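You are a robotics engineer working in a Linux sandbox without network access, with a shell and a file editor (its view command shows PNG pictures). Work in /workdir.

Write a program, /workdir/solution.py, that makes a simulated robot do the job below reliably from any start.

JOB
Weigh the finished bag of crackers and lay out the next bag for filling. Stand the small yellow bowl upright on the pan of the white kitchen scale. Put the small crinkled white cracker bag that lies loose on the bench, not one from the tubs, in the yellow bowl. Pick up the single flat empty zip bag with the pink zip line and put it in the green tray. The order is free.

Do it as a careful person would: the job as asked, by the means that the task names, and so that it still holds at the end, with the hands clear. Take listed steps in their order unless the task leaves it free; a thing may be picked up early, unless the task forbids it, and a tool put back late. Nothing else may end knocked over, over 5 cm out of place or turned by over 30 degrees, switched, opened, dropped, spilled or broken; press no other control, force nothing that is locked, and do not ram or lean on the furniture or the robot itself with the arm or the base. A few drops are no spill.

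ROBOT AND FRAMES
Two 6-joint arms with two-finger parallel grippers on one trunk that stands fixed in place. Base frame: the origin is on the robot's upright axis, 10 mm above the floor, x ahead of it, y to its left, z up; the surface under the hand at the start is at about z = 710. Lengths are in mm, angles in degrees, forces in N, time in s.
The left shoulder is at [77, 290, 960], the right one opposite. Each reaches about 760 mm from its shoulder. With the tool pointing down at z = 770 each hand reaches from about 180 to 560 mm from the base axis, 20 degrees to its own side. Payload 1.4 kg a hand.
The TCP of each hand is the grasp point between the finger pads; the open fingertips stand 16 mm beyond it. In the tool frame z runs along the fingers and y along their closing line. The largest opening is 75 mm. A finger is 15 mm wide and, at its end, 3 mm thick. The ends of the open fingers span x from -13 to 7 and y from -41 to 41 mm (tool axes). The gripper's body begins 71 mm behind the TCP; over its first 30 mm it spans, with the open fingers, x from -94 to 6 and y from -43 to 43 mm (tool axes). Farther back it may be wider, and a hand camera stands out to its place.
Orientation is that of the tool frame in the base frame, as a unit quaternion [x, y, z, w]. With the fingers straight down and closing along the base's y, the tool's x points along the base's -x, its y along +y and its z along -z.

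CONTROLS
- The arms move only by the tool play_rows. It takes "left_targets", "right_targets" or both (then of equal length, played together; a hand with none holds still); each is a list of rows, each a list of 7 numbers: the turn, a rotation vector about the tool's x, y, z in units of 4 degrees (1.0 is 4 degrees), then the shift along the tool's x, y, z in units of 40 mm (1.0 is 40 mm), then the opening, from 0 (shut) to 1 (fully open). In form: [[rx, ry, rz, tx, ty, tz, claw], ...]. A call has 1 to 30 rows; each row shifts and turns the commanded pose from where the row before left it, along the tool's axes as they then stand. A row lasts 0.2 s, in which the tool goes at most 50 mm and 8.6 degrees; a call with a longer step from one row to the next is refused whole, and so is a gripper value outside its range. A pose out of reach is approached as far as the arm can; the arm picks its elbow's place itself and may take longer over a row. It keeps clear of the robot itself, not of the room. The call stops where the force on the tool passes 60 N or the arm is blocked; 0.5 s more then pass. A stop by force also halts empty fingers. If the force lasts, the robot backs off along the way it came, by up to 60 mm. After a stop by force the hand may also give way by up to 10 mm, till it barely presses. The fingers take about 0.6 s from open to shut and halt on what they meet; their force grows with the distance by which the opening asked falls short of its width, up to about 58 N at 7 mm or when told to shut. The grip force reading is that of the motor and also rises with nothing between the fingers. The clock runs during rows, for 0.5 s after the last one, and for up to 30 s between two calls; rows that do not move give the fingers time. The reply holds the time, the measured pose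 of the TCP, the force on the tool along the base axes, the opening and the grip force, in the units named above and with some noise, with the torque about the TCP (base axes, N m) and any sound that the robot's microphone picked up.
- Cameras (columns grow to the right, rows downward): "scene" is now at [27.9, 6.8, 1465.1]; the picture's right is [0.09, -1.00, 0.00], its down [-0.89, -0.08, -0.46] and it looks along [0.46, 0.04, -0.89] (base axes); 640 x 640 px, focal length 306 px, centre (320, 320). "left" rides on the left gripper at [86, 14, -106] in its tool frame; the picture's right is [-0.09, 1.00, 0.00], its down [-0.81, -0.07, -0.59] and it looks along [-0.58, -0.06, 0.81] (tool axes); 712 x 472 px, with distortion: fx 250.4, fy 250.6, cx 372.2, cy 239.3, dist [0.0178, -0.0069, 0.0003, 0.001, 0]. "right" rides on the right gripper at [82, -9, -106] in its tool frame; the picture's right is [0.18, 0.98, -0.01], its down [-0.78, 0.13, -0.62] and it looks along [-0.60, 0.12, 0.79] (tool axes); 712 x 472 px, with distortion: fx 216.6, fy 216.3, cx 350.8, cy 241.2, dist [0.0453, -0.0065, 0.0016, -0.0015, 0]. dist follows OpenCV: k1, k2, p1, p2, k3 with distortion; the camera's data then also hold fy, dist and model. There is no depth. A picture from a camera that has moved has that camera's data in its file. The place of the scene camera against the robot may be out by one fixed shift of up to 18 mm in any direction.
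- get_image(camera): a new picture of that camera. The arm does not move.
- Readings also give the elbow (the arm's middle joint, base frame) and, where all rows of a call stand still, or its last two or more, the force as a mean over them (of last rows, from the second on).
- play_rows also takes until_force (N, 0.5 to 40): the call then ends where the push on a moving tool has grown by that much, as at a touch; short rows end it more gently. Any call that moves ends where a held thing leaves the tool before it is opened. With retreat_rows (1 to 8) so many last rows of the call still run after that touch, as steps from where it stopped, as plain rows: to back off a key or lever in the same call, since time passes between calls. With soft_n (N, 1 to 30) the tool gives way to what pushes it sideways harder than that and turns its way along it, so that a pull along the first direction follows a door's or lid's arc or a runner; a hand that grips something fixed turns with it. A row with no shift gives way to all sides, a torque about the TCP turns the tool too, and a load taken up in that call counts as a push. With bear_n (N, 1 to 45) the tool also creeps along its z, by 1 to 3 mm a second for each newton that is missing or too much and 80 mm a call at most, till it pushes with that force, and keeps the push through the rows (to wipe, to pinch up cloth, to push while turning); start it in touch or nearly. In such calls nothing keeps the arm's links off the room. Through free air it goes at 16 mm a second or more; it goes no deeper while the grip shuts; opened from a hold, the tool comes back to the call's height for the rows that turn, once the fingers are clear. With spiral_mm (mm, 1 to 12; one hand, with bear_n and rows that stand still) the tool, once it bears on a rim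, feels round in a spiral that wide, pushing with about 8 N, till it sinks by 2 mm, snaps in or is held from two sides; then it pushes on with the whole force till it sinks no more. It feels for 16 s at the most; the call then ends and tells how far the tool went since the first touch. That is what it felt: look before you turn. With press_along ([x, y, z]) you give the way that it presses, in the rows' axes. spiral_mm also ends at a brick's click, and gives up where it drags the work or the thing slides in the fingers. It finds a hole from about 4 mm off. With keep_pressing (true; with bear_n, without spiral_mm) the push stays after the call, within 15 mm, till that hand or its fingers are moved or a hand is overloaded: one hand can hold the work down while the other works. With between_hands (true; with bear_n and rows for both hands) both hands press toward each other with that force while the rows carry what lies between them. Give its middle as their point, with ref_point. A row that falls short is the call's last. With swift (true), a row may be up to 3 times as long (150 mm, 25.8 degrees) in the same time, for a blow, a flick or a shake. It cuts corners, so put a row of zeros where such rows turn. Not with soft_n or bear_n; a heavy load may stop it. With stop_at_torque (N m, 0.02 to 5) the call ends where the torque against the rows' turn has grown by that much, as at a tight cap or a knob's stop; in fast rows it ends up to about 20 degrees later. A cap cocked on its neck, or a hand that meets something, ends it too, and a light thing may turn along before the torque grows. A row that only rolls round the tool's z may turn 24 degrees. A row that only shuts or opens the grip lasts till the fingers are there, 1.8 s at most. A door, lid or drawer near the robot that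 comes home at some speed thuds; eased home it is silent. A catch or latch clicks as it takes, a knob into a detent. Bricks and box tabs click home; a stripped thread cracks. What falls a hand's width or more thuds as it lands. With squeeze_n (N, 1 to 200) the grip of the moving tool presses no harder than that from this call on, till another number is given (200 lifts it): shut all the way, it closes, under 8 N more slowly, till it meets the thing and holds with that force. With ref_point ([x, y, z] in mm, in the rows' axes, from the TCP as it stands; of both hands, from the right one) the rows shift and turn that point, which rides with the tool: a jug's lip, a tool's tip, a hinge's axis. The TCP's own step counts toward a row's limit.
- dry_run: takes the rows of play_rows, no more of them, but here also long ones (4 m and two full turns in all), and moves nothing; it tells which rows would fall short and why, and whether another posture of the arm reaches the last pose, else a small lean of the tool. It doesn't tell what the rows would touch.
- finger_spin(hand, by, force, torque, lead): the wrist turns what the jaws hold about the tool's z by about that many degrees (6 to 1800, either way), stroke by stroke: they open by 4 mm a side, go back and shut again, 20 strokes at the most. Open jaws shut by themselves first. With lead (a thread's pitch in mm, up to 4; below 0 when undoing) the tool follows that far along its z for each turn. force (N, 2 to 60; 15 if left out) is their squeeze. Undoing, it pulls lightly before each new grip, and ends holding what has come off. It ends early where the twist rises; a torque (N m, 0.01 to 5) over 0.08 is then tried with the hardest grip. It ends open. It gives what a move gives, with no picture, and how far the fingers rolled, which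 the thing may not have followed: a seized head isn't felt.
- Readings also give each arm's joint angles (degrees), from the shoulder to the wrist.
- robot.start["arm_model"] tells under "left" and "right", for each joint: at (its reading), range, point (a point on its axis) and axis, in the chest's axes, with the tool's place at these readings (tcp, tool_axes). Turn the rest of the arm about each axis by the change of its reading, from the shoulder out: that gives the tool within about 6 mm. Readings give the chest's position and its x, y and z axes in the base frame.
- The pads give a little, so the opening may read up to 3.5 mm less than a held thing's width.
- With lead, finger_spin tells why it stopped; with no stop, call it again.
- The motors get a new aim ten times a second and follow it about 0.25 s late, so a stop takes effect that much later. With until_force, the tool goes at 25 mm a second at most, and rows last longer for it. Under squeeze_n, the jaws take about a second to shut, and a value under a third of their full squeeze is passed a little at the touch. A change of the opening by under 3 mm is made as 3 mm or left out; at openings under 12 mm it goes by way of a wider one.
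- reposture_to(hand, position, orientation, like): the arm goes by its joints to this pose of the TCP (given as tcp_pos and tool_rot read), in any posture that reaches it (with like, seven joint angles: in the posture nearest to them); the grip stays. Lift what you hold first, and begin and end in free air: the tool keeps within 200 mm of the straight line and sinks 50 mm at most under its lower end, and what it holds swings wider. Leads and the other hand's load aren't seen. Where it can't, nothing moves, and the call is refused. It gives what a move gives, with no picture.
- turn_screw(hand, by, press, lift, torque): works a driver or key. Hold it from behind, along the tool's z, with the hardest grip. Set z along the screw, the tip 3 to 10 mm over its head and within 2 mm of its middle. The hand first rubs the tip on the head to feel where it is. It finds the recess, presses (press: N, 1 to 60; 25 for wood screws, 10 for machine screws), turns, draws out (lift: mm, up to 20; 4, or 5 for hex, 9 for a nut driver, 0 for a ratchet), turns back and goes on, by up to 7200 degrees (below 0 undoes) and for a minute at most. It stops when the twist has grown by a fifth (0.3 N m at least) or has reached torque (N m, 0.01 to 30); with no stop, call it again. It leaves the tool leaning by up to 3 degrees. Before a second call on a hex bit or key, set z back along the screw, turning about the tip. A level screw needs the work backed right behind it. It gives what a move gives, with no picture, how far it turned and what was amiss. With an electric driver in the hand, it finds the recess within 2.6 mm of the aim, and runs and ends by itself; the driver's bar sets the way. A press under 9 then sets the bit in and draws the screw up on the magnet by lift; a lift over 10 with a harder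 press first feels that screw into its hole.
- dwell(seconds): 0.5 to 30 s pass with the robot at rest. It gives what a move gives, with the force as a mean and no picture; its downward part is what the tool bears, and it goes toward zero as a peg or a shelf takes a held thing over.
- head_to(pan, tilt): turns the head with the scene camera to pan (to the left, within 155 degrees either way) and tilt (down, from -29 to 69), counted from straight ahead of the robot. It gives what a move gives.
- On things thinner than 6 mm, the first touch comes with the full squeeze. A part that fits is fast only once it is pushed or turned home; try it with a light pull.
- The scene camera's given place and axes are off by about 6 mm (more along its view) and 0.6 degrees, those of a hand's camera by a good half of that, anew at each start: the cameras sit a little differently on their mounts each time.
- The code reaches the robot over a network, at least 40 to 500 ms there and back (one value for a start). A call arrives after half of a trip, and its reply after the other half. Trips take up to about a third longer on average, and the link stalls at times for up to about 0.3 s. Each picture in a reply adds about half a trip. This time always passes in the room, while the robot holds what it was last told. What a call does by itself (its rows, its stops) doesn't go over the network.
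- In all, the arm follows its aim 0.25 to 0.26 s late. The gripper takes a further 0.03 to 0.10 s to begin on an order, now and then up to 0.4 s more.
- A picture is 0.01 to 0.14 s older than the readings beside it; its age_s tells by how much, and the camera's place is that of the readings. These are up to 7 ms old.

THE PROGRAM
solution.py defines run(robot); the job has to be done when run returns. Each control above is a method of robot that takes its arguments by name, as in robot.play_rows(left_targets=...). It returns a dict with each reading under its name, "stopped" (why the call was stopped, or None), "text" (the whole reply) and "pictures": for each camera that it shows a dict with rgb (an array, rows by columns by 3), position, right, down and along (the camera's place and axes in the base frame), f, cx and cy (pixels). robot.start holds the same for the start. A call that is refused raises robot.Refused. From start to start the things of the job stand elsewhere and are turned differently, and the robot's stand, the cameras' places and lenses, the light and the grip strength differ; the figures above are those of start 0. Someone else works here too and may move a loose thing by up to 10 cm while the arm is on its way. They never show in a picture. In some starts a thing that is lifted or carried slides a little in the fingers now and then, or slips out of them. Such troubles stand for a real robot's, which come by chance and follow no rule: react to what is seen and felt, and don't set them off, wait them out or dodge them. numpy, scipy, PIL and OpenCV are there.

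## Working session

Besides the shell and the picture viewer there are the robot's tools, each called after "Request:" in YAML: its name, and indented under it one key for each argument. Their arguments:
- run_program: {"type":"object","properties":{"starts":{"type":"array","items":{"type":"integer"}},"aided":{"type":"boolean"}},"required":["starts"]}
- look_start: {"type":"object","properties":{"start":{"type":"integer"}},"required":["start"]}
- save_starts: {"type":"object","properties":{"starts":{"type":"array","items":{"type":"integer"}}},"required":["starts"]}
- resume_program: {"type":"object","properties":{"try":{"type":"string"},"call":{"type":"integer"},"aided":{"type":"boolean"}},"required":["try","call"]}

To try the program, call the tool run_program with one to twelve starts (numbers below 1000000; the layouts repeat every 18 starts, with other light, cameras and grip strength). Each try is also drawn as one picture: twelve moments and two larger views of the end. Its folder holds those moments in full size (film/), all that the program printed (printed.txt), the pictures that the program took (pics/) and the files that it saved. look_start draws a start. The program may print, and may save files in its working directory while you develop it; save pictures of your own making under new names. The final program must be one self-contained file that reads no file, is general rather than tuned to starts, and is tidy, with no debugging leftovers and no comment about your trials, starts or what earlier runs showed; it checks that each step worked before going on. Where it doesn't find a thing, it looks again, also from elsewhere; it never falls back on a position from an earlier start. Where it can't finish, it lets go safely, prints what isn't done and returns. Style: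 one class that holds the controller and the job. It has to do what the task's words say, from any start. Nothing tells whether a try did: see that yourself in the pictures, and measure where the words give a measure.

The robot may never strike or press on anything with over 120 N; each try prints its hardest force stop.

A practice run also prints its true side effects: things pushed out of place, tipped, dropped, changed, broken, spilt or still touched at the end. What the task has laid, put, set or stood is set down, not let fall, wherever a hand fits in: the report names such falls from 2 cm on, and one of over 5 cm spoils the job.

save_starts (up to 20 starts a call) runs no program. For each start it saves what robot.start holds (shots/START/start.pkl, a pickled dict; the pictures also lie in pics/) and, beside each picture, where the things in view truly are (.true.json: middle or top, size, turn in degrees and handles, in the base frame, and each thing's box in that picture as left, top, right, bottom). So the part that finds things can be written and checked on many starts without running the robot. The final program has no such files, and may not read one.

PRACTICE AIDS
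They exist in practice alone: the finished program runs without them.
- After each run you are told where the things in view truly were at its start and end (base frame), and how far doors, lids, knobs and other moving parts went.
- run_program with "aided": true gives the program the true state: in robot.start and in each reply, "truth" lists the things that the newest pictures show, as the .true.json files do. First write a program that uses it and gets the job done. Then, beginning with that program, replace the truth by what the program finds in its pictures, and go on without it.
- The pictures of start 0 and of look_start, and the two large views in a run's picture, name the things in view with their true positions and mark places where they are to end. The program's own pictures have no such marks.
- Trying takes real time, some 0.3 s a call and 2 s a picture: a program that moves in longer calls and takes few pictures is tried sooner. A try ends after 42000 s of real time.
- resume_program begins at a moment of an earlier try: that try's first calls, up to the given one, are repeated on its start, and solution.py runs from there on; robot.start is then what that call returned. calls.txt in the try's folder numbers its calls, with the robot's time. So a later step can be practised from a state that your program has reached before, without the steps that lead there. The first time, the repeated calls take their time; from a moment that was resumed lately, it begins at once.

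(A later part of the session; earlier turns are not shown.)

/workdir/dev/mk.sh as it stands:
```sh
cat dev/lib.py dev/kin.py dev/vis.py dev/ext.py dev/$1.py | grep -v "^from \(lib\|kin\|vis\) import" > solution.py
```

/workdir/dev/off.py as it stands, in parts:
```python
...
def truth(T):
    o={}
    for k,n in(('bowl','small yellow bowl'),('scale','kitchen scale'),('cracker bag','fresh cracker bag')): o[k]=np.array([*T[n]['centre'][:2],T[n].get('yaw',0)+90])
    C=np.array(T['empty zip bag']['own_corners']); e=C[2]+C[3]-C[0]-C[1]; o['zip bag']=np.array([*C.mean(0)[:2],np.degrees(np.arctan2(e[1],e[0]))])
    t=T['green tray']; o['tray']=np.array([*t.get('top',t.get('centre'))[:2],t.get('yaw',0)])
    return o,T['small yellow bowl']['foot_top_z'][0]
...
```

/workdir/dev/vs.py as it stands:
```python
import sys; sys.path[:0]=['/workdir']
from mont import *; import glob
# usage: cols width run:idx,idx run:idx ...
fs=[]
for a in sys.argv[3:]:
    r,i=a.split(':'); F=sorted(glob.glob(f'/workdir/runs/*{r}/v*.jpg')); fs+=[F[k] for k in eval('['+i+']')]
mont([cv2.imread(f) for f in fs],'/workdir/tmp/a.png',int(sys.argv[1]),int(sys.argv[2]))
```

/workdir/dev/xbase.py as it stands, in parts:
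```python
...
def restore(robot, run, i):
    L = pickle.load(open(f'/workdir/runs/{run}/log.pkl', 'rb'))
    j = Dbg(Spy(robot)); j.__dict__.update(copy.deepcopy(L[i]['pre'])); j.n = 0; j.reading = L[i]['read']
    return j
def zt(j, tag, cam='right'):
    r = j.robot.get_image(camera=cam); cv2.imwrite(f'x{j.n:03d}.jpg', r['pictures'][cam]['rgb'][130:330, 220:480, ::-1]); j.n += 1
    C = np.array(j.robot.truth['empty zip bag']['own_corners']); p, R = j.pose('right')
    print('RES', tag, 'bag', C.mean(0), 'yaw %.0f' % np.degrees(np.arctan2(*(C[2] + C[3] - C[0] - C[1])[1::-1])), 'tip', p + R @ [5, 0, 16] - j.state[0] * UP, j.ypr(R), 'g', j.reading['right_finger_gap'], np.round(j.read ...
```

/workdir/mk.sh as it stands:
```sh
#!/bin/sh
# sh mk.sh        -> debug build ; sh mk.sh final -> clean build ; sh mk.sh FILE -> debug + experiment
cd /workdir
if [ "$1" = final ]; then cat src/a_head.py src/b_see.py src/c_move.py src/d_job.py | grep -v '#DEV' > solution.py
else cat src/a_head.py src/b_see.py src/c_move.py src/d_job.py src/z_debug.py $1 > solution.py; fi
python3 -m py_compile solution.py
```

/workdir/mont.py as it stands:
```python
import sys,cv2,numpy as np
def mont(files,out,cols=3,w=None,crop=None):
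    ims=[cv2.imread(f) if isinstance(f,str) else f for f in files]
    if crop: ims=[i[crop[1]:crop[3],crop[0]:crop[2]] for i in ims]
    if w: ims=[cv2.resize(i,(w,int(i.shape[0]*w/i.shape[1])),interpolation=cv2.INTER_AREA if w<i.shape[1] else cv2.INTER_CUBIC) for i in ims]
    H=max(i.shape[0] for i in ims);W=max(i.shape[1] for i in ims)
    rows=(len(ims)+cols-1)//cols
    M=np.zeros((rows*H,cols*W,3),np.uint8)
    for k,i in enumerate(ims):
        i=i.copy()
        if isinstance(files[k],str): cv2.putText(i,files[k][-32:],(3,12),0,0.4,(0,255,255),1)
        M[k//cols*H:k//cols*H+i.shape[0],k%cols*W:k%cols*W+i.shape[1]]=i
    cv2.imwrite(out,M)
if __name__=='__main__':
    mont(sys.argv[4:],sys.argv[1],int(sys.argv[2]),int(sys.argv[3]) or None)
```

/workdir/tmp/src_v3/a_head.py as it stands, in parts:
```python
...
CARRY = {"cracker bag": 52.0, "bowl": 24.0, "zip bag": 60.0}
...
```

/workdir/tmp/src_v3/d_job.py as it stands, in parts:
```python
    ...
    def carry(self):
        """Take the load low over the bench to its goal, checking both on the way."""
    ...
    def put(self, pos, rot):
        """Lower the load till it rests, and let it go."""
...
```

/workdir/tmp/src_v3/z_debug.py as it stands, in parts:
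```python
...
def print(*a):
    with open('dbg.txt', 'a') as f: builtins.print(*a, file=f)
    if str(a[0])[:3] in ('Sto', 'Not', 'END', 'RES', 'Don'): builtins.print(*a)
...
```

Request:
run_program:
  starts: [108,109,110,111,112,113,114,115,116,117,118,119]

```text
start 108: the program ran to its end; ended at 161 s after 118 calls; force stops 0; side effects: none; picture: runs/029_start108/film.png
truly, at the start (base frame, mm): small yellow bowl middle [313.0, 155.0, 734.0], turned 42.0 degrees; kitchen scale pan top [439.0, 282.0, 728.0], turned 49.0 degrees; fresh cracker bag middle [383.0, -12.0, 720.0], turned -104.0 degrees; weighing bowl top [313.0, 155.0, 714.0], turned 42.0 degrees; empty zip bag middle [473.0, -99.0, 711.0], its own corners [[437.0, -142.0, 711.0], [499.0, -150.0, 711.0], [509.0, -58.0, 711.0], [448.0, -51.0, 711.0]], 100% lying open; green tray top [599.0, -285.0, 714.0], turned 136.0 degrees; mixed cracker bag middle [560.0, 160.0, 876.0], turned -121.0 degrees; mixed cracker bag middle [550.0, 84.0, 863.0], turned -85.0 degrees; mixed cracker bag middle [585.0, 101.0, 908.0], turned 110.0 degrees; mixed cracker bag middle [606.0, 125.0, 898.0], turned -135.0 degrees; mixed cracker bag middle [559.0, 142.0, 811.0], turned -128.0 degrees; mixed cracker bag middle [588.0, 31.0, 890.0], turned 16.0 degrees; mixed cracker bag middle [557.0, 71.0, 813.0], turned -68.0 degrees; mixed cracker bag middle [606.0, 166.0, 850.0], turned -123.0 degrees; mixed cracker bag middle [620.0, 194.0, 899.0], turned -154.0 degrees; kitchen scale middle [452.0, 270.0, 719.0], turned 49.0 degrees
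truly, at the end (base frame, mm): small yellow bowl middle [441.0, 278.0, 752.0], turned 87.0 degrees; kitchen scale pan top [439.0, 282.0, 728.0], turned 49.0 degrees; fresh cracker bag middle [442.0, 279.0, 745.0]; weighing bowl top [441.0, 278.0, 732.0], turned 87.0 degrees; empty zip bag middle [548.0, -231.0, 719.0], its own corners [[526.0, -217.0, 715.0], [567.0, -257.0, 715.0], [578.0, -203.0, 715.0], [519.0, -206.0, 715.0]], 52% lying open; green tray top [599.0, -285.0, 714.0], turned 136.0 degrees; kitchen scale middle [452.0, 270.0, 719.0], turned 49.0 degrees; mixed cracker bag middle [560.0, 160.0, 876.0], turned -121.0 degrees; kitchen scale tare button middle [553.0, 255.0, 729.0], slid to -0.0 (shut 0.0, open 2.0); mixed cracker bag middle [620.0, 194.0, 899.0], turned -154.0 degrees
truly, parts that move: kitchen scale tare button slides from 0 (shut) to 2 (open) mm: -0 at the start, -0 to -0 on the way, -0 at the end
END time 161.3 calls 118

start 109: the program ran to its end; ended at 200 s after 119 calls; force stops 0; side effects: none; picture: runs/029_start109/film.png
truly, at the start (base frame, mm): small yellow bowl middle [333.0, 133.0, 745.0], turned -81.0 degrees; kitchen scale pan top [484.0, 245.0, 739.0], turned 38.0 degrees; fresh cracker bag middle [426.0, -34.0, 731.0], turned 12.0 degrees; weighing bowl top [333.0, 133.0, 725.0], turned -81.0 degrees; empty zip bag middle [471.0, -140.0, 722.0], its own corners [[431.0, -180.0, 722.0], [491.0, -193.0, 722.0], [510.0, -103.0, 722.0], [450.0, -90.0, 722.0]], 100% lying open; green tray top [583.0, -327.0, 725.0], turned -49.0 degrees; mixed cracker bag middle [576.0, 110.0, 887.0], turned -125.0 degrees; mixed cracker bag middle [561.0, 35.0, 874.0], turned -89.0 degrees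; mixed cracker bag middle [597.0, 50.0, 919.0], turned 106.0 degrees; mixed cracker bag middle [574.0, 92.0, 822.0], turned -132.0 degrees; mixed cracker bag middle [568.0, 21.0, 824.0], turned -72.0 degrees; mixed cracker bag middle [620.0, 72.0, 910.0], turned -139.0 degrees; kitchen scale middle [495.0, 231.0, 730.0], turned 38.0 degrees; mixed cracker bag middle [595.0, -21.0, 902.0], turned 12.0 degrees; mixed cracker bag middle [639.0, 140.0, 910.0], turned -158.0 degrees; mixed cracker bag middle [627.0, 38.0, 870.0], turned -160.0 degrees
truly, at the end (base frame, mm): small yellow bowl middle [487.0, 248.0, 763.0], turned -44.0 degrees; kitchen scale pan top [484.0, 245.0, 739.0], turned 38.0 degrees; fresh cracker bag middle [485.0, 250.0, 758.0]; weighing bowl top [487.0, 248.0, 743.0], turned -44.0 degrees; empty zip bag middle [571.0, -321.0, 730.0], its own corners [[531.0, -352.0, 729.0], [590.0, -369.0, 730.0], [608.0, -290.0, 729.0], [550.0, -279.0, 729.0]], 85% lying open; green tray top [583.0, -327.0, 725.0], turned -49.0 degrees; kitchen scale middle [495.0, 231.0, 730.0], turned 38.0 degrees; hanging edge of the table cloth middle [435.0, -288.0, 664.0], its own corners [[289.0, -125.0, 502.0], [588.0, -463.0, 676.0], [589.0, -462.0, 702.0], [280.0, -113.0, 702.0]], 37% lying open; green tray middle [583.0, -327.0, 744.0], turned -49.0 degrees
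truly, parts that move: kitchen scale tare button slides from 0 (shut) to 2 (open) mm: -0 at the start, -0 to -0 on the way, -0 at the end
END time 199.1 calls 119

start 110: the program ran to its end; ended at 251 s after 152 calls; force stops 0; side effects: none; picture: runs/029_start110/film.png
truly, at the start (base frame, mm): small yellow bowl middle [310.0, 29.0, 744.0], turned 163.0 degrees; kitchen scale pan top [525.0, 189.0, 738.0], turned 38.0 degrees; fresh cracker bag middle [472.0, -84.0, 730.0], turned -138.0 degrees; weighing bowl top [310.0, 29.0, 724.0], turned 163.0 degrees; empty zip bag middle [506.0, -187.0, 720.0], its own corners [[466.0, -228.0, 721.0], [527.0, -239.0, 720.0], [544.0, -149.0, 720.0], [484.0, -137.0, 720.0]], 100% lying open; green tray top [621.0, -372.0, 724.0], turned -48.0 degrees; mixed cracker bag middle [593.0, -10.0, 873.0], turned -88.0 degrees; mixed cracker bag middle [628.0, -65.0, 900.0], turned 13.0 degrees; mixed cracker bag middle [605.0, 47.0, 820.0], turned -131.0 degrees; mixed cracker bag middle [637.0, -84.0, 860.0], turned 150.0 degrees; mixed cracker bag middle [629.0, 5.0, 917.0], turned 107.0 degrees; kitchen scale middle [536.0, 175.0, 729.0], turned 38.0 degrees; hanging edge of the table cloth middle [472.0, -335.0, 662.0], its own corners [[323.0, -175.0, 500.0], [628.0, -507.0, 674.0], [629.0, -507.0, 700.0], [315.0, -163.0, 700.0]], 37% lying open; mixed cracker bag middle [652.0, 28.0, 908.0], turned -138.0 degrees; mixed cracker bag middle [611.0, 7.0, 754.0], turned 13.0 degrees; mixed cracker bag middle [671.0, -24.0, 906.0], turned -44.0 degrees
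truly, at the end (base frame, mm): small yellow bowl middle [526.0, 188.0, 762.0], turned -178.0 degrees; kitchen scale pan top [525.0, 189.0, 738.0], turned 38.0 degrees; fresh cracker bag middle [524.0, 171.0, 760.0]; weighing bowl top [526.0, 188.0, 742.0], turned -178.0 degrees; empty zip bag middle [571.0, -341.0, 728.0], its own corners [[538.0, -377.0, 726.0], [596.0, -383.0, 734.0], [603.0, -304.0, 724.0], [542.0, -302.0, 724.0]], 86% lying open; green tray top [621.0, -372.0, 724.0], turned -48.0 degrees; hanging edge of the table cloth middle [472.0, -335.0, 662.0], its own corners [[323.0, -175.0, 500.0], [628.0, -507.0, 674.0], [629.0, -507.0, 700.0], [315.0, -163.0, 700.0]], 37% lying open
truly, parts that move: kitchen scale tare button slides from 0 (shut) to 2 (open) mm: -0 at the start, -0 to -0 on the way, -0 at the end
END time 250.3 calls 152

start 111: the program ran to its end; ended at 222 s after 144 calls; force stops 0; side effects: none; picture: runs/029_start111/film.png
truly, at the start (base frame, mm): small yellow bowl middle [220.0, 85.0, 752.0], turned -30.0 degrees; kitchen scale pan top [496.0, 254.0, 746.0], turned 47.0 degrees; fresh cracker bag middle [424.0, -23.0, 738.0], turned 15.0 degrees; weighing bowl top [220.0, 85.0, 732.0], turned -30.0 degrees; empty zip bag middle [488.0, -121.0, 729.0], its own corners [[451.0, -164.0, 729.0], [512.0, -172.0, 728.0], [525.0, -81.0, 729.0], [464.0, -73.0, 729.0]], 100% lying open; green tray top [609.0, -290.0, 732.0], turned 130.0 degrees; mixed cracker bag middle [579.0, 136.0, 894.0], turned -122.0 degrees; mixed cracker bag middle [567.0, 60.0, 881.0], turned -85.0 degrees; mixed cracker bag middle [603.0, 77.0, 926.0], turned 109.0 degrees; mixed cracker bag middle [577.0,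 118.0, 829.0], turned -129.0 degrees; mixed cracker bag middle [625.0, 101.0, 916.0], turned -136.0 degrees; kitchen scale middle [510.0, 241.0, 737.0], turned 47.0 degrees; mixed cracker bag middle [625.0, 141.0, 868.0], turned -124.0 degrees; mixed cracker bag middle [575.0, 47.0, 831.0], turned -69.0 degrees; mixed cracker bag middle [605.0, 6.0, 908.0], turned 15.0 degrees; mixed cracker bag middle [640.0, 169.0, 917.0], turned -155.0 degrees
truly, at the end (base frame, mm): small yellow bowl middle [496.0, 259.0, 770.0], turned 38.0 degrees; kitchen scale pan top [496.0, 254.0, 746.0], turned 47.0 degrees; fresh cracker bag middle [487.0, 259.0, 767.0]; weighing bowl top [496.0, 259.0, 750.0], turned 38.0 degrees; empty zip bag middle [561.0, -269.0, 735.0], its own corners [[539.0, -314.0, 738.0], [594.0, -303.0, 740.0], [589.0, -228.0, 732.0], [528.0, -232.0, 732.0]], 89% lying open; green tray top [609.0, -290.0, 732.0], turned 130.0 degrees; kitchen scale middle [510.0, 241.0, 737.0], turned 47.0 degrees; hanging edge of the table cloth middle [459.0, -269.0, 671.0], its own corners [[304.0, -115.0, 509.0], [622.0, -435.0, 683.0], [623.0, -435.0, 708.0], [296.0, -103.0, 708.0]], 37% lying open
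truly, parts that move: kitchen scale tare button slides from 0 (shut) to 2 (open) mm: -0 at the start, -0 to -0 on the way, -0 at the end
END time 221.8 calls 144

start 112: the program ran to its end; ended at 230 s after 149 calls; force stops 0; side effects: none; picture: runs/029_start112/film.png
truly, at the start (base frame, mm): small yellow bowl middle [320.0, 150.0, 751.0], turned 133.0 degrees; kitchen scale pan top [542.0, 313.0, 745.0], turned 33.0 degrees; fresh cracker bag middle [439.0, 14.0, 737.0], turned -25.0 degrees; weighing bowl top [320.0, 150.0, 731.0], turned 133.0 degrees; empty zip bag middle [560.0, -63.0, 728.0], its own corners [[527.0, -109.0, 728.0], [588.0, -112.0, 727.0], [593.0, -20.0, 727.0], [531.0, -17.0, 727.0]], 100% lying open; green tray top [700.0, -220.0, 731.0], turned 145.0 degrees; mixed cracker bag middle [628.0, 200.0, 892.0], turned -117.0 degrees; hanging edge of the table cloth middle [544.0, -213.0, 669.0], its own corners [[376.0, -73.0, 507.0], [721.0, -365.0, 681.0], [721.0, -364.0, 707.0], [366.0, -62.0, 707.0]], 37% lying open; mixed cracker bag middle [623.0, 124.0, 880.0], turned -80.0 degrees; mixed cracker bag middle [657.0, 144.0, 925.0], turned 114.0 degrees; mixed cracker bag middle [628.0, 183.0, 828.0], turned -124.0 degrees; kitchen scale middle [552.0, 298.0, 736.0], turned 33.0 degrees; mixed cracker bag middle [677.0, 169.0, 915.0], turned -131.0 degrees; mixed cracker bag middle [665.0, 74.0, 907.0], turned 20.0 degrees; mixed cracker bag middle [673.0, 209.0, 867.0], turned -119.0 degrees; mixed cracker bag middle [676.0, 56.0, 867.0], turned 158.0 degrees
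truly, at the end (base frame, mm): small yellow bowl middle [544.0, 313.0, 769.0], turned 158.0 degrees; kitchen scale pan top [542.0, 313.0, 745.0], turned 33.0 degrees; fresh cracker bag middle [550.0, 307.0, 764.0]; weighing bowl top [544.0, 313.0, 749.0], turned 158.0 degrees; empty zip bag middle [608.0, -184.0, 734.0], its own corners [[569.0, -207.0, 731.0], [620.0, -229.0, 742.0], [650.0, -158.0, 731.0], [591.0, -139.0, 732.0]], 84% lying open; green tray top [700.0, -220.0, 731.0], turned 145.0 degrees; kitchen scale middle [552.0, 298.0, 736.0], turned 33.0 degrees
truly, parts that move: kitchen scale tare button slides from 0 (shut) to 2 (open) mm: -0 at the start, -0 to -0 on the way, -0 at the end
END time 229.4 calls 149

start 113: the program ran to its end; ended at 214 s after 140 calls; force stops 0; side effects: none; picture: runs/029_start113/film.png
truly, at the start (base frame, mm): small yellow bowl middle [348.0, 199.0, 751.0], turned -146.0 degrees; kitchen scale pan top [537.0, 271.0, 745.0], turned 45.0 degrees; fresh cracker bag middle [406.0, -12.0, 737.0], turned -91.0 degrees; weighing bowl top [348.0, 199.0, 731.0], turned -146.0 degrees; empty zip bag middle [508.0, -96.0, 728.0], its own corners [[468.0, -135.0, 728.0], [528.0, -149.0, 728.0], [548.0, -59.0, 728.0], [488.0, -46.0, 728.0]], 100% lying open; green tray top [619.0, -284.0, 731.0], turned -49.0 degrees; mixed cracker bag middle [617.0, 153.0, 893.0], turned -125.0 degrees; mixed cracker bag middle [600.0, 79.0, 880.0], turned -89.0 degrees; mixed cracker bag middle [614.0, 136.0, 828.0], turned -132.0 degrees; mixed cracker bag middle [637.0, 93.0, 925.0], turned 105.0 degrees; kitchen scale middle [550.0, 258.0, 736.0], turned 45.0 degrees; mixed cracker bag middle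 [607.0, 65.0, 830.0], turned -73.0 degrees; mixed cracker bag middle [660.0, 115.0, 916.0], turned -139.0 degrees; mixed cracker bag middle [634.0, 22.0, 908.0], turned 11.0 degrees; mixed cracker bag middle [680.0, 183.0, 916.0], turned -159.0 degrees; mixed cracker bag middle [669.0, 184.0, 859.0], turned -172.0 degrees
truly, at the end (base frame, mm): small yellow bowl middle [539.0, 271.0, 769.0], turned -138.0 degrees; kitchen scale pan top [537.0, 271.0, 745.0], turned 45.0 degrees; fresh cracker bag middle [541.0, 271.0, 763.0]; weighing bowl top [539.0, 271.0, 749.0], turned -138.0 degrees; empty zip bag middle [570.0, -268.0, 734.0], its own corners [[537.0, -307.0, 738.0], [598.0, -312.0, 732.0], [602.0, -232.0, 732.0], [540.0, -231.0, 734.0]], 90% lying open; green tray top [619.0, -284.0, 731.0], turned -49.0 degrees; kitchen scale middle [550.0, 258.0, 736.0], turned 45.0 degrees
truly, parts that move: kitchen scale tare button slides from 0 (shut) to 2 (open) mm: -0 at the start, -0 to -0 on the way, -0 at the end
END time 213.6 calls 140

start 114: the program ran to its end; ended at 224 s after 125 calls; force stops 0; side effects: none; picture: runs/029_start114/film.png
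truly, at the start (base frame, mm): small yellow bowl middle [278.0, 51.0, 737.0], turned -119.0 degrees; kitchen scale pan top [460.0, 280.0, 731.0], turned 38.0 degrees; fresh cracker bag middle [375.0, -69.0, 723.0], turned 18.0 degrees; weighing bowl top [278.0, 51.0, 717.0], turned -119.0 degrees; empty zip bag middle [497.0, -134.0, 713.0], its own corners [[462.0, -179.0, 714.0], [524.0, -184.0, 714.0], [531.0, -92.0, 713.0], [469.0, -88.0, 713.0]], 100% lying open; mixed cracker bag middle [574.0, 127.0, 878.0], turned -119.0 degrees; mixed cracker bag middle [566.0, 51.0, 866.0], turned -82.0 degrees; mixed cracker bag middle [601.0, 70.0, 910.0], turned 112.0 degrees; mixed cracker bag middle [573.0, 110.0, 813.0], turned -126.0 degrees; mixed cracker bag middle [622.0, 95.0, 901.0], turned -133.0 degrees; mixed cracker bag middle [575.0, 38.0, 815.0], turned -66.0 degrees; kitchen scale middle [471.0, 265.0, 722.0], turned 38.0 degrees; mixed cracker bag middle [607.0, -1.0, 893.0], turned 18.0 degrees; mixed cracker bag middle [633.0, 164.0, 901.0], turned -152.0 degrees; mixed cracker bag middle [622.0, 164.0, 844.0], turned -165.0 degrees; mixed cracker bag middle [632.0, 61.0, 861.0], turned -154.0 degrees
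truly, at the end (base frame, mm): small yellow bowl middle [460.0, 280.0, 755.0], turned -104.0 degrees; kitchen scale pan top [460.0, 280.0, 731.0], turned 38.0 degrees; fresh cracker bag middle [459.0, 282.0, 749.0]; weighing bowl top [460.0, 280.0, 735.0], turned -104.0 degrees; empty zip bag middle [573.0, -291.0, 719.0], its own corners [[539.0, -328.0, 717.0], [600.0, -332.0, 720.0], [607.0, -259.0, 718.0], [546.0, -251.0, 718.0]], 90% lying open; green tray top [679.0, -330.0, 717.0], turned 148.0 degrees; kitchen scale middle [471.0, 265.0, 722.0], turned 38.0 degrees; hanging edge of the table cloth middle [475.0, -283.0, 655.0], its own corners [[313.0, -137.0, 493.0], [647.0, -441.0, 667.0], [648.0, -440.0, 693.0], [303.0, -126.0, 693.0]], 37% lying open
truly, parts that move: kitchen scale tare button slides from 0 (shut) to 2 (open) mm: -0 at the start, -0 to -0 on the way, -0 at the end
END time 223.5 calls 125

start 115: the program ran to its end; ended at 234 s after 145 calls; force stops 0; side effects: none; picture: runs/029_start115/film.png
truly, at the start (base frame, mm): small yellow bowl middle [379.0, 104.0, 742.0], turned -88.0 degrees; kitchen scale pan top [551.0, 192.0, 736.0], turned 28.0 degrees; fresh cracker bag middle [500.0, -50.0, 728.0], turned 65.0 degrees; weighing bowl top [379.0, 104.0, 722.0], turned -88.0 degrees; empty zip bag middle [531.0, -182.0, 719.0], its own corners [[489.0, -220.0, 719.0], [549.0, -235.0, 719.0], [572.0, -146.0, 719.0], [512.0, -131.0, 719.0]], 100% lying open; green tray top [634.0, -374.0, 722.0], turned -51.0 degrees; hanging edge of the table cloth middle [488.0, -327.0, 661.0], its own corners [[349.0, -158.0, 499.0], [633.0, -509.0, 673.0], [634.0, -508.0, 699.0], [342.0, -145.0, 699.0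]], 37% lying open; kitchen scale middle [560.0, 176.0, 727.0], turned 28.0 degrees; mixed cracker bag middle [647.0, 63.0, 884.0], turned -127.0 degrees; mixed cracker bag middle [629.0, -10.0, 871.0], turned -91.0 degrees; mixed cracker bag middle [661.0, -68.0, 899.0], turned 9.0 degrees; mixed cracker bag middle [645.0, 46.0, 819.0], turned -134.0 degrees; mixed cracker bag middle [668.0, -87.0, 859.0], turned 147.0 degrees; mixed cracker bag middle [666.0, 3.0, 916.0], turned 103.0 degrees; mixed cracker bag middle [690.0, 24.0, 907.0], turned -141.0 degrees; kitchen scale tare button middle [648.0, 125.0, 737.0], slid to -0.0 (shut 0.0, open 2.0)
truly, at the end (base frame, mm): small yellow bowl middle [555.0, 191.0, 760.0], turned -109.0 degrees; kitchen scale pan top [551.0, 192.0, 736.0], turned 28.0 degrees; fresh cracker bag middle [555.0, 193.0, 756.0]; weighing bowl top [555.0, 191.0, 740.0], turned -109.0 degrees; empty zip bag middle [625.0, -380.0, 728.0], its own corners [[597.0, -414.0, 744.0], [641.0, -424.0, 738.0], [661.0, -352.0, 724.0], [601.0, -340.0, 723.0]], 74% lying open; green tray top [635.0, -374.0, 722.0], turned -51.0 degrees; hanging edge of the table cloth middle [488.0, -327.0, 661.0], its own corners [[349.0, -158.0, 499.0], [633.0, -509.0, 673.0], [634.0, -508.0, 699.0], [342.0, -145.0, 699.0]], 37% lying open
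truly, parts that move: kitchen scale tare button slides from 0 (shut) to 2 (open) mm: -0 at the start, -0 to -0 on the way, -0 at the end
END time 233.8 calls 145

start 116: the program ran to its end; ended at 198 s after 136 calls; force stops 0; side effects: none; picture: runs/029_start116/film.png
truly, at the start (base frame, mm): small yellow bowl middle [308.0, 131.0, 743.0], turned 148.0 degrees; kitchen scale pan top [549.0, 262.0, 737.0], turned 48.0 degrees; fresh cracker bag middle [388.0, -46.0, 729.0], turned 118.0 degrees; weighing bowl top [308.0, 131.0, 723.0], turned 148.0 degrees; empty zip bag middle [528.0, -129.0, 720.0], its own corners [[487.0, -168.0, 720.0], [547.0, -182.0, 720.0], [568.0, -93.0, 719.0], [508.0, -79.0, 719.0]], 100% lying open; green tray top [635.0, -319.0, 723.0], turned -50.0 degrees; hanging edge of the table cloth middle [487.0, -275.0, 661.0], its own corners [[346.0, -108.0, 500.0], [636.0, -455.0, 673.0], [636.0, -454.0, 699.0], [338.0, -96.0, 699.0]], 37% lying open; mixed cracker bag middle [656.0, -13.0, 899.0], turned 10.0 degrees; mixed cracker bag middle [623.0, 44.0, 872.0], turned -90.0 degrees; mixed cracker bag middle [664.0, -33.0, 859.0], turned 148.0 degrees; mixed cracker bag middle [641.0, 118.0, 885.0], turned -127.0 degrees; mixed cracker bag middle [660.0, 57.0, 917.0], turned 104.0 degrees; mixed cracker bag middle [638.0, 101.0, 820.0], turned -133.0 degrees; kitchen scale middle [562.0, 250.0, 728.0], turned 48.0 degrees; mixed cracker bag middle [700.0, 26.0, 906.0], turned -47.0 degrees
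truly, at the end (base frame, mm): small yellow bowl middle [551.0, 261.0, 761.0], turned 176.0 degrees; kitchen scale pan top [549.0, 262.0, 737.0], turned 48.0 degrees; fresh cracker bag middle [551.0, 258.0, 755.0]; weighing bowl top [551.0, 261.0, 741.0], turned 176.0 degrees; empty zip bag middle [560.0, -266.0, 728.0], its own corners [[518.0, -288.0, 723.0], [575.0, -311.0, 728.0], [599.0, -246.0, 724.0], [550.0, -224.0, 743.0]], 76% lying open; green tray top [635.0, -319.0, 723.0], turned -50.0 degrees; kitchen scale middle [562.0, 250.0, 728.0], turned 48.0 degrees
truly, parts that move: kitchen scale tare button slides from 0 (shut) to 2 (open) mm: -0 at the start, -0 to -0 on the way, -0 at the end
END time 198.2 calls 136

start 117: the program ran to its end; ended at 167 s after 120 calls; force stops 0; side effects: none; picture: runs/029_start117/film.png
truly, at the start (base frame, mm): small yellow bowl middle [311.0, 49.0, 741.0], turned 39.0 degrees; kitchen scale pan top [541.0, 233.0, 735.0], turned 34.0 degrees; fresh cracker bag middle [414.0, -70.0, 727.0], turned 169.0 degrees; weighing bowl top [311.0, 49.0, 721.0], turned 39.0 degrees; empty zip bag middle [522.0, -141.0, 718.0], its own corners [[482.0, -182.0, 718.0], [543.0, -194.0, 718.0], [561.0, -103.0, 718.0], [500.0, -91.0, 718.0]], 100% lying open; green tray top [661.0, -330.0, 721.0], turned -36.0 degrees; mixed cracker bag middle [628.0, 110.0, 883.0], turned -125.0 degrees; mixed cracker bag middle [612.0, 35.0, 870.0], turned -89.0 degrees; kitchen scale middle [551.0, 219.0, 726.0], turned 34.0 degrees; mixed cracker bag middle [626.0, 93.0, 818.0], turned -132.0 degrees; mixed cracker bag middle [648.0, 50.0, 915.0], turned 105.0 degrees; mixed cracker bag middle [672.0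, 72.0, 905.0], turned -139.0 degrees; mixed cracker bag middle [646.0, -21.0, 897.0], turned 12.0 degrees; hanging edge of the table cloth middle [483.0, -286.0, 660.0], its own corners [[338.0, -123.0, 498.0], [636.0, -462.0, 672.0], [636.0, -462.0, 697.0], [330.0, -110.0, 697.0]], 37% lying open; mixed cracker bag middle [654.0, -40.0, 858.0], turned 149.0 degrees; mixed cracker bag middle [678.0, 38.0, 866.0], turned -161.0 degrees
truly, at the end (base frame, mm): small yellow bowl middle [546.0, 233.0, 759.0], turned 78.0 degrees; kitchen scale pan top [541.0, 233.0, 735.0], turned 34.0 degrees; fresh cracker bag middle [546.0, 231.0, 754.0]; weighing bowl top [546.0, 233.0, 739.0], turned 78.0 degrees; empty zip bag middle [604.0, -285.0, 724.0], its own corners [[582.0, -328.0, 731.0], [639.0, -324.0, 728.0], [627.0, -244.0, 726.0], [568.0, -257.0, 723.0]], 84% lying open; green tray top [661.0, -330.0, 721.0], turned -36.0 degrees; hanging edge of the table cloth middle [483.0, -286.0, 660.0], its own corners [[338.0, -123.0, 498.0], [636.0, -462.0, 672.0], [636.0, -462.0, 697.0], [330.0, -110.0, 697.0]], 37% lying open
truly, parts that move: kitchen scale tare button slides from 0 (shut) to 2 (open) mm: -0 at the start, -0 to -0 on the way, -0 at the end
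END time 166.5 calls 120

start 118: the program ran to its end; ended at 212 s after 123 calls; force stops 0; side effects: none; picture: runs/029_start118/film.png
truly, at the start (base frame, mm): small yellow bowl middle [295.0, 88.0, 747.0], turned -117.0 degrees; kitchen scale pan top [491.0, 217.0, 741.0], turned 28.0 degrees; fresh cracker bag middle [356.0, -87.0, 733.0], turned 53.0 degrees; weighing bowl top [295.0, 88.0, 727.0], turned -117.0 degrees; empty zip bag middle [475.0, -150.0, 723.0], its own corners [[436.0, -191.0, 724.0], [497.0, -203.0, 724.0], [514.0, -112.0, 723.0], [453.0, -101.0, 723.0]], 100% lying open; green tray top [620.0, -367.0, 727.0], turned 142.0 degrees; mixed cracker bag middle [598.0, -29.0, 903.0], turned 12.0 degrees; mixed cracker bag middle [564.0, 27.0, 876.0], turned -88.0 degrees; mixed cracker bag middle [579.0, 102.0, 888.0], turned -125.0 degrees; mixed cracker bag middle [607.0, -48.0, 863.0], turned 150.0 degrees; hanging edge of the table cloth middle [438.0, -296.0, 665.0], its own corners [[292.0, -134.0, 503.0], [593.0, -471.0, 677.0], [593.0, -470.0, 703.0], [283.0, -122.0, 703.0]], 37% lying open; mixed cracker bag middle [600.0, 42.0, 920.0], turned 106.0 degrees; mixed cracker bag middle [576.0, 84.0, 823.0], turned -131.0 degrees; mixed cracker bag middle [623.0, 64.0, 911.0], turned -139.0 degrees; mixed cracker bag middle [641.0, 12.0, 909.0], turned -45.0 degrees; kitchen scale middle [499.0, 201.0, 732.0], turned 28.0 degrees
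truly, at the end (base frame, mm): small yellow bowl middle [494.0, 219.0, 765.0], turned -77.0 degrees; kitchen scale pan top [491.0, 217.0, 741.0], turned 28.0 degrees; fresh cracker bag middle [494.0, 220.0, 758.0]; weighing bowl top [494.0, 219.0, 745.0], turned -77.0 degrees; empty zip bag middle [562.0, -349.0, 729.0], its own corners [[521.0, -377.0, 734.0], [578.0, -398.0, 727.0], [604.0, -323.0, 727.0], [545.0, -302.0, 728.0]], 92% lying open; green tray top [620.0, -367.0, 727.0], turned 142.0 degrees; hanging edge of the table cloth middle [438.0, -296.0, 665.0], its own corners [[292.0, -134.0, 503.0], [593.0, -471.0, 677.0], [593.0, -470.0, 703.0], [283.0, -122.0, 703.0]], 37% lying open; kitchen scale middle [499.0, 201.0, 732.0], turned 28.0 degrees; green tray middle [620.0, -367.0, 745.0], turned 142.0 degrees
truly, parts that move: kitchen scale tare button slides from 0 (shut) to 2 (open) mm: -0 at the start, -0 to -0 on the way, -0 at the end
END time 211.2 calls 123

start 119: the program ran to its end; ended at 241 s after 144 calls; force stops 0; side effects: none; picture: runs/029_start119/film.png
truly, at the start (base frame, mm): small yellow bowl middle [313.0, 162.0, 742.0], turned 155.0 degrees; kitchen scale pan top [472.0, 290.0, 737.0], turned 56.0 degrees; fresh cracker bag middle [432.0, -1.0, 728.0], turned 55.0 degrees; weighing bowl top [313.0, 162.0, 723.0], turned 155.0 degrees; empty zip bag middle [521.0, -95.0, 719.0], its own corners [[486.0, -140.0, 719.0], [548.0, -145.0, 719.0], [556.0, -54.0, 719.0], [494.0, -49.0, 719.0]], 100% lying open; green tray top [655.0, -267.0, 723.0], turned -41.0 degrees; mixed cracker bag middle [595.0, 166.0, 884.0], turned -118.0 degrees; kitchen scale middle [487.0, 280.0, 728.0],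 turned 56.0 degrees; mixed cracker bag middle [589.0, 90.0, 871.0], turned -82.0 degrees; mixed cracker bag middle [623.0, 109.0, 916.0], turned 113.0 degrees; mixed cracker bag middle [595.0, 148.0, 819.0], turned -125.0 degrees; mixed cracker bag middle [643.0, 134.0, 907.0], turned -132.0 degrees; mixed cracker bag middle [640.0, 174.0, 858.0], turned -120.0 degrees; mixed cracker bag middle [654.0, 203.0, 907.0], turned -151.0 degrees; mixed cracker bag middle [643.0, 204.0, 850.0], turned -164.0 degrees; mixed cracker bag middle [597.0, 77.0, 821.0], turned -65.0 degrees
truly, at the end (base frame, mm): small yellow bowl middle [476.0, 289.0, 760.0], turned -156.0 degrees; kitchen scale pan top [472.0, 290.0, 737.0], turned 56.0 degrees; fresh cracker bag middle [473.0, 290.0, 754.0]; weighing bowl top [476.0, 289.0, 741.0], turned -156.0 degrees; empty zip bag middle [642.0, -289.0, 726.0], its own corners [[606.0, -317.0, 725.0], [663.0, -335.0, 731.0], [678.0, -255.0, 728.0], [616.0, -247.0, 725.0]], 90% lying open; green tray top [655.0, -268.0, 723.0], turned -41.0 degrees; kitchen scale middle [487.0, 280.0, 728.0], turned 56.0 degrees; kitchen scale tare button middle [589.0, 278.0, 738.0], slid to -0.0 (shut 0.0, open 2.0)
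truly, parts that move: kitchen scale tare button slides from 0 (shut) to 2 (open) mm: -0 at the start, -0 to -0 on the way, -0 at the end
END time 240.8 calls 144
```

```bash
cd /workdir && cut -c1-170 runs/029_start108/dbg.txt | sed -n '/PLAN zip/,$p'; python3 dev/vs.py 3 520 029_start108:-9,-8,-6,-4,-2,-1
```

```text
PLAN zip bag right cost 5.0 off [11.  11.8 17.7] ypr [-6. 20.  0.] loc [-90.  20.  -0.] {'be': 55, 'tu': 41, 'tr': 18} 4.0s
  mv r [434. -85.  97.] [-6. 20.  0.] x1 err [-0.9  2.1  5.9] [ 0.5 -0.2  0.3] F[ 0. -1. -1.] g28.5
106 LOOK 19 right z710 e[-2.7  3.   3.6  1.3 -3.9  0.7] sc(454,269,-41) zi(475,-103,84)
  mv r [455. -89.  44.] [-6. 20.  0.] x1 err [-0.8  0.2 -2.5] [-0.2 -0.1 -0.5] F[-4. -1.  2.] g28.5
110 LOOK 20 right z711 e[-3.1  4.1  3.1  1.2 -4.1  0.9] zi(475,-103,84)
  mv r [464. -91.  22.] [-6. 20.  0.] x3 err [ 1.2  0.6 -0.1] [ 0.1  0.1 -0.1] F[-1. -1.  2.] g28.5
  press 7 0 [-6. 20.  0.] [ 8.7  4.  -7.5] z 14.7 [-6. 22. -1.] [-0.6, 0.5, 10.0] g 1.6
  mv r [474. -86.  46.] [-6. 22. -1.] x3 err [ 0.9 -0.2  2.6] [ 0.3 -0.2 -0. ] F[ 7.  4. -3.] g1.6
125 LOOK 21 scene z710 e[ 9.1 -8.  -4.1 -0.4  0.4  0.1] bo(441,276,-94 h18 t0,-0) tu(647,100,-90) sc(454,269,-41) cr(446,278,0 h27 t0,0)
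125 LOOK 22 right z710 e[-3.2  4.   2.9  1.2 -4.1  0.9]
  mv r [475. -86.  82.] [-6. 22. -1.] x1 err [-2.5 -0.7 -4.2] [-0.1  0.1  0.1] F[ 0.  1. -4.] g1.6
  mv r [ 513. -166.   87.] [-3. 21. -0.] x3 err [ 0.6  0.4 -0.7] [-0.   0.1  0.1] F[-2. -0.  1.] g1.6
133 LOOK 23 scene z710 e[ 9.6 -7.5 -3.6 -0.5  0.5  0.1] bo(441,276,-94 h18 t0,-0) tu(647,100,-89) sc(453,268,-41) cr(446,278,0 h27 t0,0)
133 LOOK 24 right z710 e[-3.3  3.8  2.8  1.2 -4.1  1. ]
  mv r [ 554. -246.   87.] [-0. 20. -0.] x1 err [ 0.6  0.1 -0.7] [ 0.   0.2 -0.3] F[-8. -1.  0.] g1.6
138 LOOK 25 scene z710 e[10.2 -6.9 -3.1 -0.5  0.6  0.1] bo(441,276,-95 h18 t0,-0) tu(646,100,-89) sc(453,268,-41) tr(603,-292,-44) cr(443,278,0 h27 t0,0)
138 LOOK 26 right z710 e[-3.4  3.7  2.6  1.2 -4.1  1. ]
  mv r [ 554. -246.   57.] [-0. 20. -0.] x1 err [2.3 0.3 2.5] [-0.3 -0.4  0.2] F[-3.  0.  3.] g1.6
  mv r [ 554. -246.   27.] [-0. 20. -0.] x1 err [ 0.  -0.   1.3] [ 0.1 -0.3  0.1] F[-1. -0.  2.] g1.6
  press 5 50.0 [-0. 20. -0.] [10.1 -1.5 -9.5] z 18.5 [ 0. 22. -0.] [-3.0, -0.7, 8.0] g 50.3
  fingers 50.0 50.3 0.0
  mv r [ 565. -247.   64.] [ 0. 22. -0.] x2 err [ 0.2 -0.3  1.8] [0.1 0.1 0.1] F[ 0.  0. -1.] g50.3
  mv r [ 565. -248.  105.] [ 0. 22. -0.] x1 err [-0.7 -0.1 -1. ] [ 0.1 -0.2 -0.1] F[-4. -0. -3.] g50.3
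  mv r [ 270. -460.  290.] [-0.  0. -0.] x1 err [ 2.6  2.9 -0.2] [ 0.6 -0.9  0. ] F[ 0.  0. -2.] g50.3
161 LOOK 27 scene z710 e[10.6 -6.6 -2.7 -0.6  0.6  0.1] bo(441,276,-97 h18 t0,-0) tu(646,100,-89) sc(453,268,-41) tr(603,-293,-44) cr(444,278,0 h27 t0,0) zi(558,-249,100 
END time 161.3 calls 118
```

View /workdir/tmp/a.png

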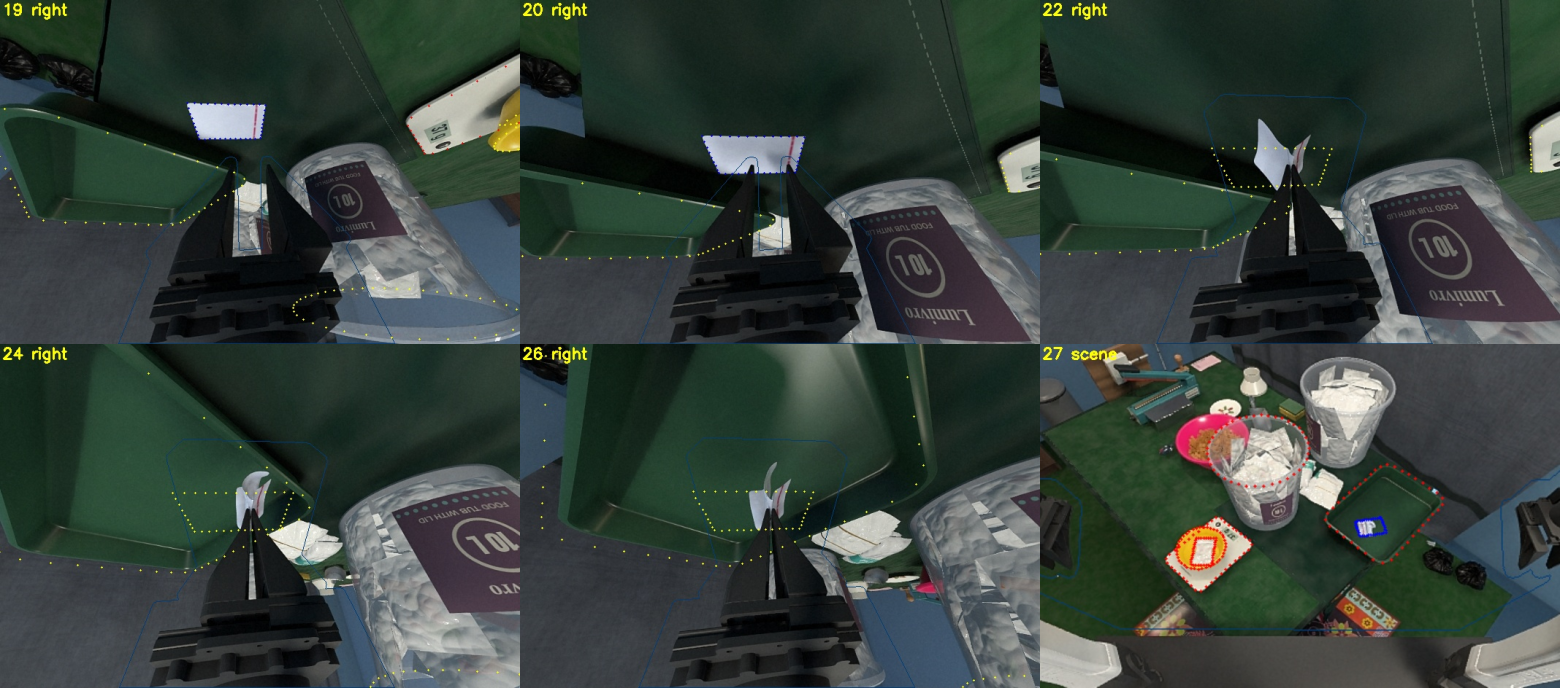

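View /workdir/runs/029_start108/film.png

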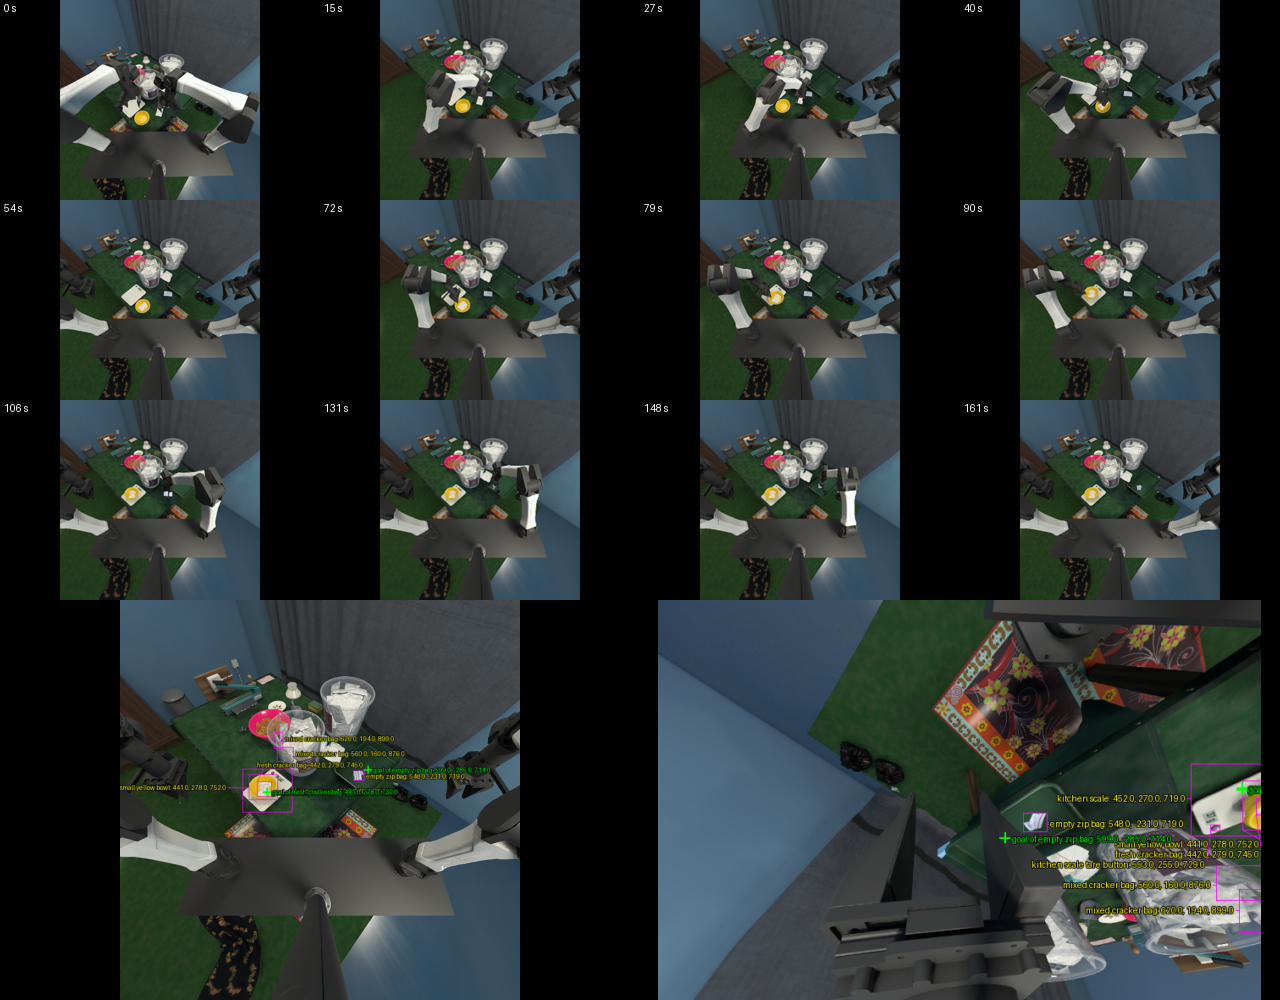

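```bash
cd /workdir && ls runs/029_start108 | grep -v '^v0'; cat dev/xbase.py; cat dev/xs.py; sed -n '86,120p' runs/029_start108/calls.txt | cut -c1-110; for d in runs/029_*; do echo $d $(grep 'PLAN zip' $d/dbg.txt | tail -1 | cut -c1-110); done
```

```text
calls.txt
dbg.txt
film
film.png
log.pkl
pics
printed.txt
solution.py

import copy
def restore(robot, run, i):
    L = pickle.load(open(f'/workdir/runs/{run}/log.pkl', 'rb'))
    j = Dbg(Spy(robot)); j.__dict__.update(copy.deepcopy(L[i]['pre'])); j.n = 0; j.reading = L[i]['read']
    return j
def zt(j, tag, cam='right'):
    r = j.robot.get_image(camera=cam); cv2.imwrite(f'x{j.n:03d}.jpg', r['pictures'][cam]['rgb'][130:330, 220:480, ::-1]); j.n += 1
    C = np.array(j.robot.truth['empty zip bag']['own_corners']); p, R = j.pose('right')
    print('RES', tag, 'bag', C.mean(0), 'yaw %.0f' % np.degrees(np.arctan2(*(C[2] + C[3] - C[0] - C[1])[1::-1])), 'tip', p + R @ [5, 0, 16] - j.state[0] * UP, j.ypr(R), 'g', j.reading['right_finger_gap'], np.round(j.reading['right_wrist_force']), 'open', j.robot.truth['empty zip bag']['lies_open'], j.robot.truth['empty zip bag']['top_z'])
import sys,glob,cv2,numpy as np
f=sorted(glob.glob(f'/workdir/runs/{sys.argv[1]}*/x*.jpg')); c=int(sys.argv[2]); im=[cv2.resize(cv2.imread(x),None,fx=1.4,fy=1.4) for x in f]
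while len(im)%c: im.append(im[0]*0)
cv2.imwrite('/workdir/tmp/a.png',np.vstack([np.hstack(im[k:k+c]) for k in range(0,len(im),c)]))
86 112.4 s play_rows
87 113.3 s play_rows
88 114.0 s play_rows
89 117.4 s play_rows
90 121.1 s play_rows
91 122.5 s play_rows
92 123.8 s play_rows
93 124.8 s play_rows
94 124.8 s get_image
95 127.3 s get_image
96 129.7 s play_rows
97 129.8 s dry_run
98 131.4 s play_rows
99 132.2 s play_rows
100 132.9 s play_rows
101 133.0 s get_image
102 135.4 s get_image
103 136.6 s dry_run
104 138.2 s play_rows
105 138.2 s get_image
106 140.7 s get_image
107 141.9 s dry_run
108 143.0 s play_rows
109 144.8 s play_rows
110 148.1 s play_rows
111 151.5 s play_rows
112 153.1 s play_rows
113 154.8 s play_rows
114 156.8 s play_rows
115 157.9 s play_rows
116 158.0 s dry_run
117 161.3 s play_rows
118 161.4 s get_image
runs/029_start108 PLAN zip bag right cost 5.0 off [11. 11.8 17.7] ypr [-6. 20. 0.] loc [-90. 20. -0.] {'be': 55, 'tu': 41, '
runs/029_start109 PLAN zip bag right cost 6.9 off [11. 14.1 17.5] ypr [-12. 28. 0.] loc [-90. 28. -0.] {'be': 38, 'tu': 59
runs/029_start110 PLAN zip bag right cost 3.0 off [-11. 0.8 17.7] ypr [-14. 20. 0.] loc [-90. 20. -0.] {'be': 56, 'tu':
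runs/029_start111 PLAN zip bag right cost 2.7 off [-11. 0.8 17.7] ypr [-7. 20. 0.] loc [-90. 20. -0.] {'be': 56, 'tu': 40
runs/029_start112 PLAN zip bag right cost 8.2 off [11. -0.8 17.7] ypr [-11. 20. 0.] loc [90. 20. -0.] {'be': 56, 'tr': 45} 3
runs/029_start113 PLAN zip bag right cost 3.0 off [ 0. 0.8 17.7] ypr [-12. 20. 0.] loc [-90. 20. -0.] {'be': 55} 6.4s
runs/029_start114 PLAN zip bag right cost 4.8 off [ 0. 0.8 17.7] ypr [-5. 20. 0.] loc [-90. 20. -0.] {'be': 55, 'tr': 33, '
runs/029_start115 PLAN zip bag right cost 5.3 off [ 0. 3.1 17.5] ypr [-17. 28. 0.] loc [-90. 28. -0.] {'be': 39, 'tu': 40
runs/029_start116 PLAN zip bag right cost 3.6 off [ 0. 0.8 17.7] ypr [-14. 20. 0.] loc [-90. 20. -0.] {'be': 56, 'tu': 55
runs/029_start117 PLAN zip bag right cost 7.0 off [11. 11.8 17.7] ypr [-11. 20. 0.] loc [-90. 20. -0.] {'be': 55, 'tu': 42
runs/029_start118 PLAN zip bag right cost 2.3 off [ 0. 0.8 17.7] ypr [-10. 20. 0.] loc [-90. 20. -0.] {'be': 56, 'tu': 45
runs/029_start119 PLAN zip bag right cost 6.9 off [-11. 11.8 17.7] ypr [-5. 20. 0.] loc [-90. 20. -0.] {'be': 55, 'tu': 43
```

```bash
cd /workdir && cat dev/xbase.py > tmp/x1.py && cat >> tmp/x1.py <<'E'
def run(robot):
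    j = restore(robot, '029_start108', 21)
    CARRY['zip bag'] = 88.0
    mv = j.move
    def move(*a, **k):
        mv(*a, **k); zt(j, 'mv'); print('RES   z', np.array(j.robot.truth['empty zip bag']['own_corners'])[:, 2] - j.state[0])
    j.move = move
    j.put(*j.carry())
E
sh mk.sh tmp/x1.py
```

```text
(no output)
```

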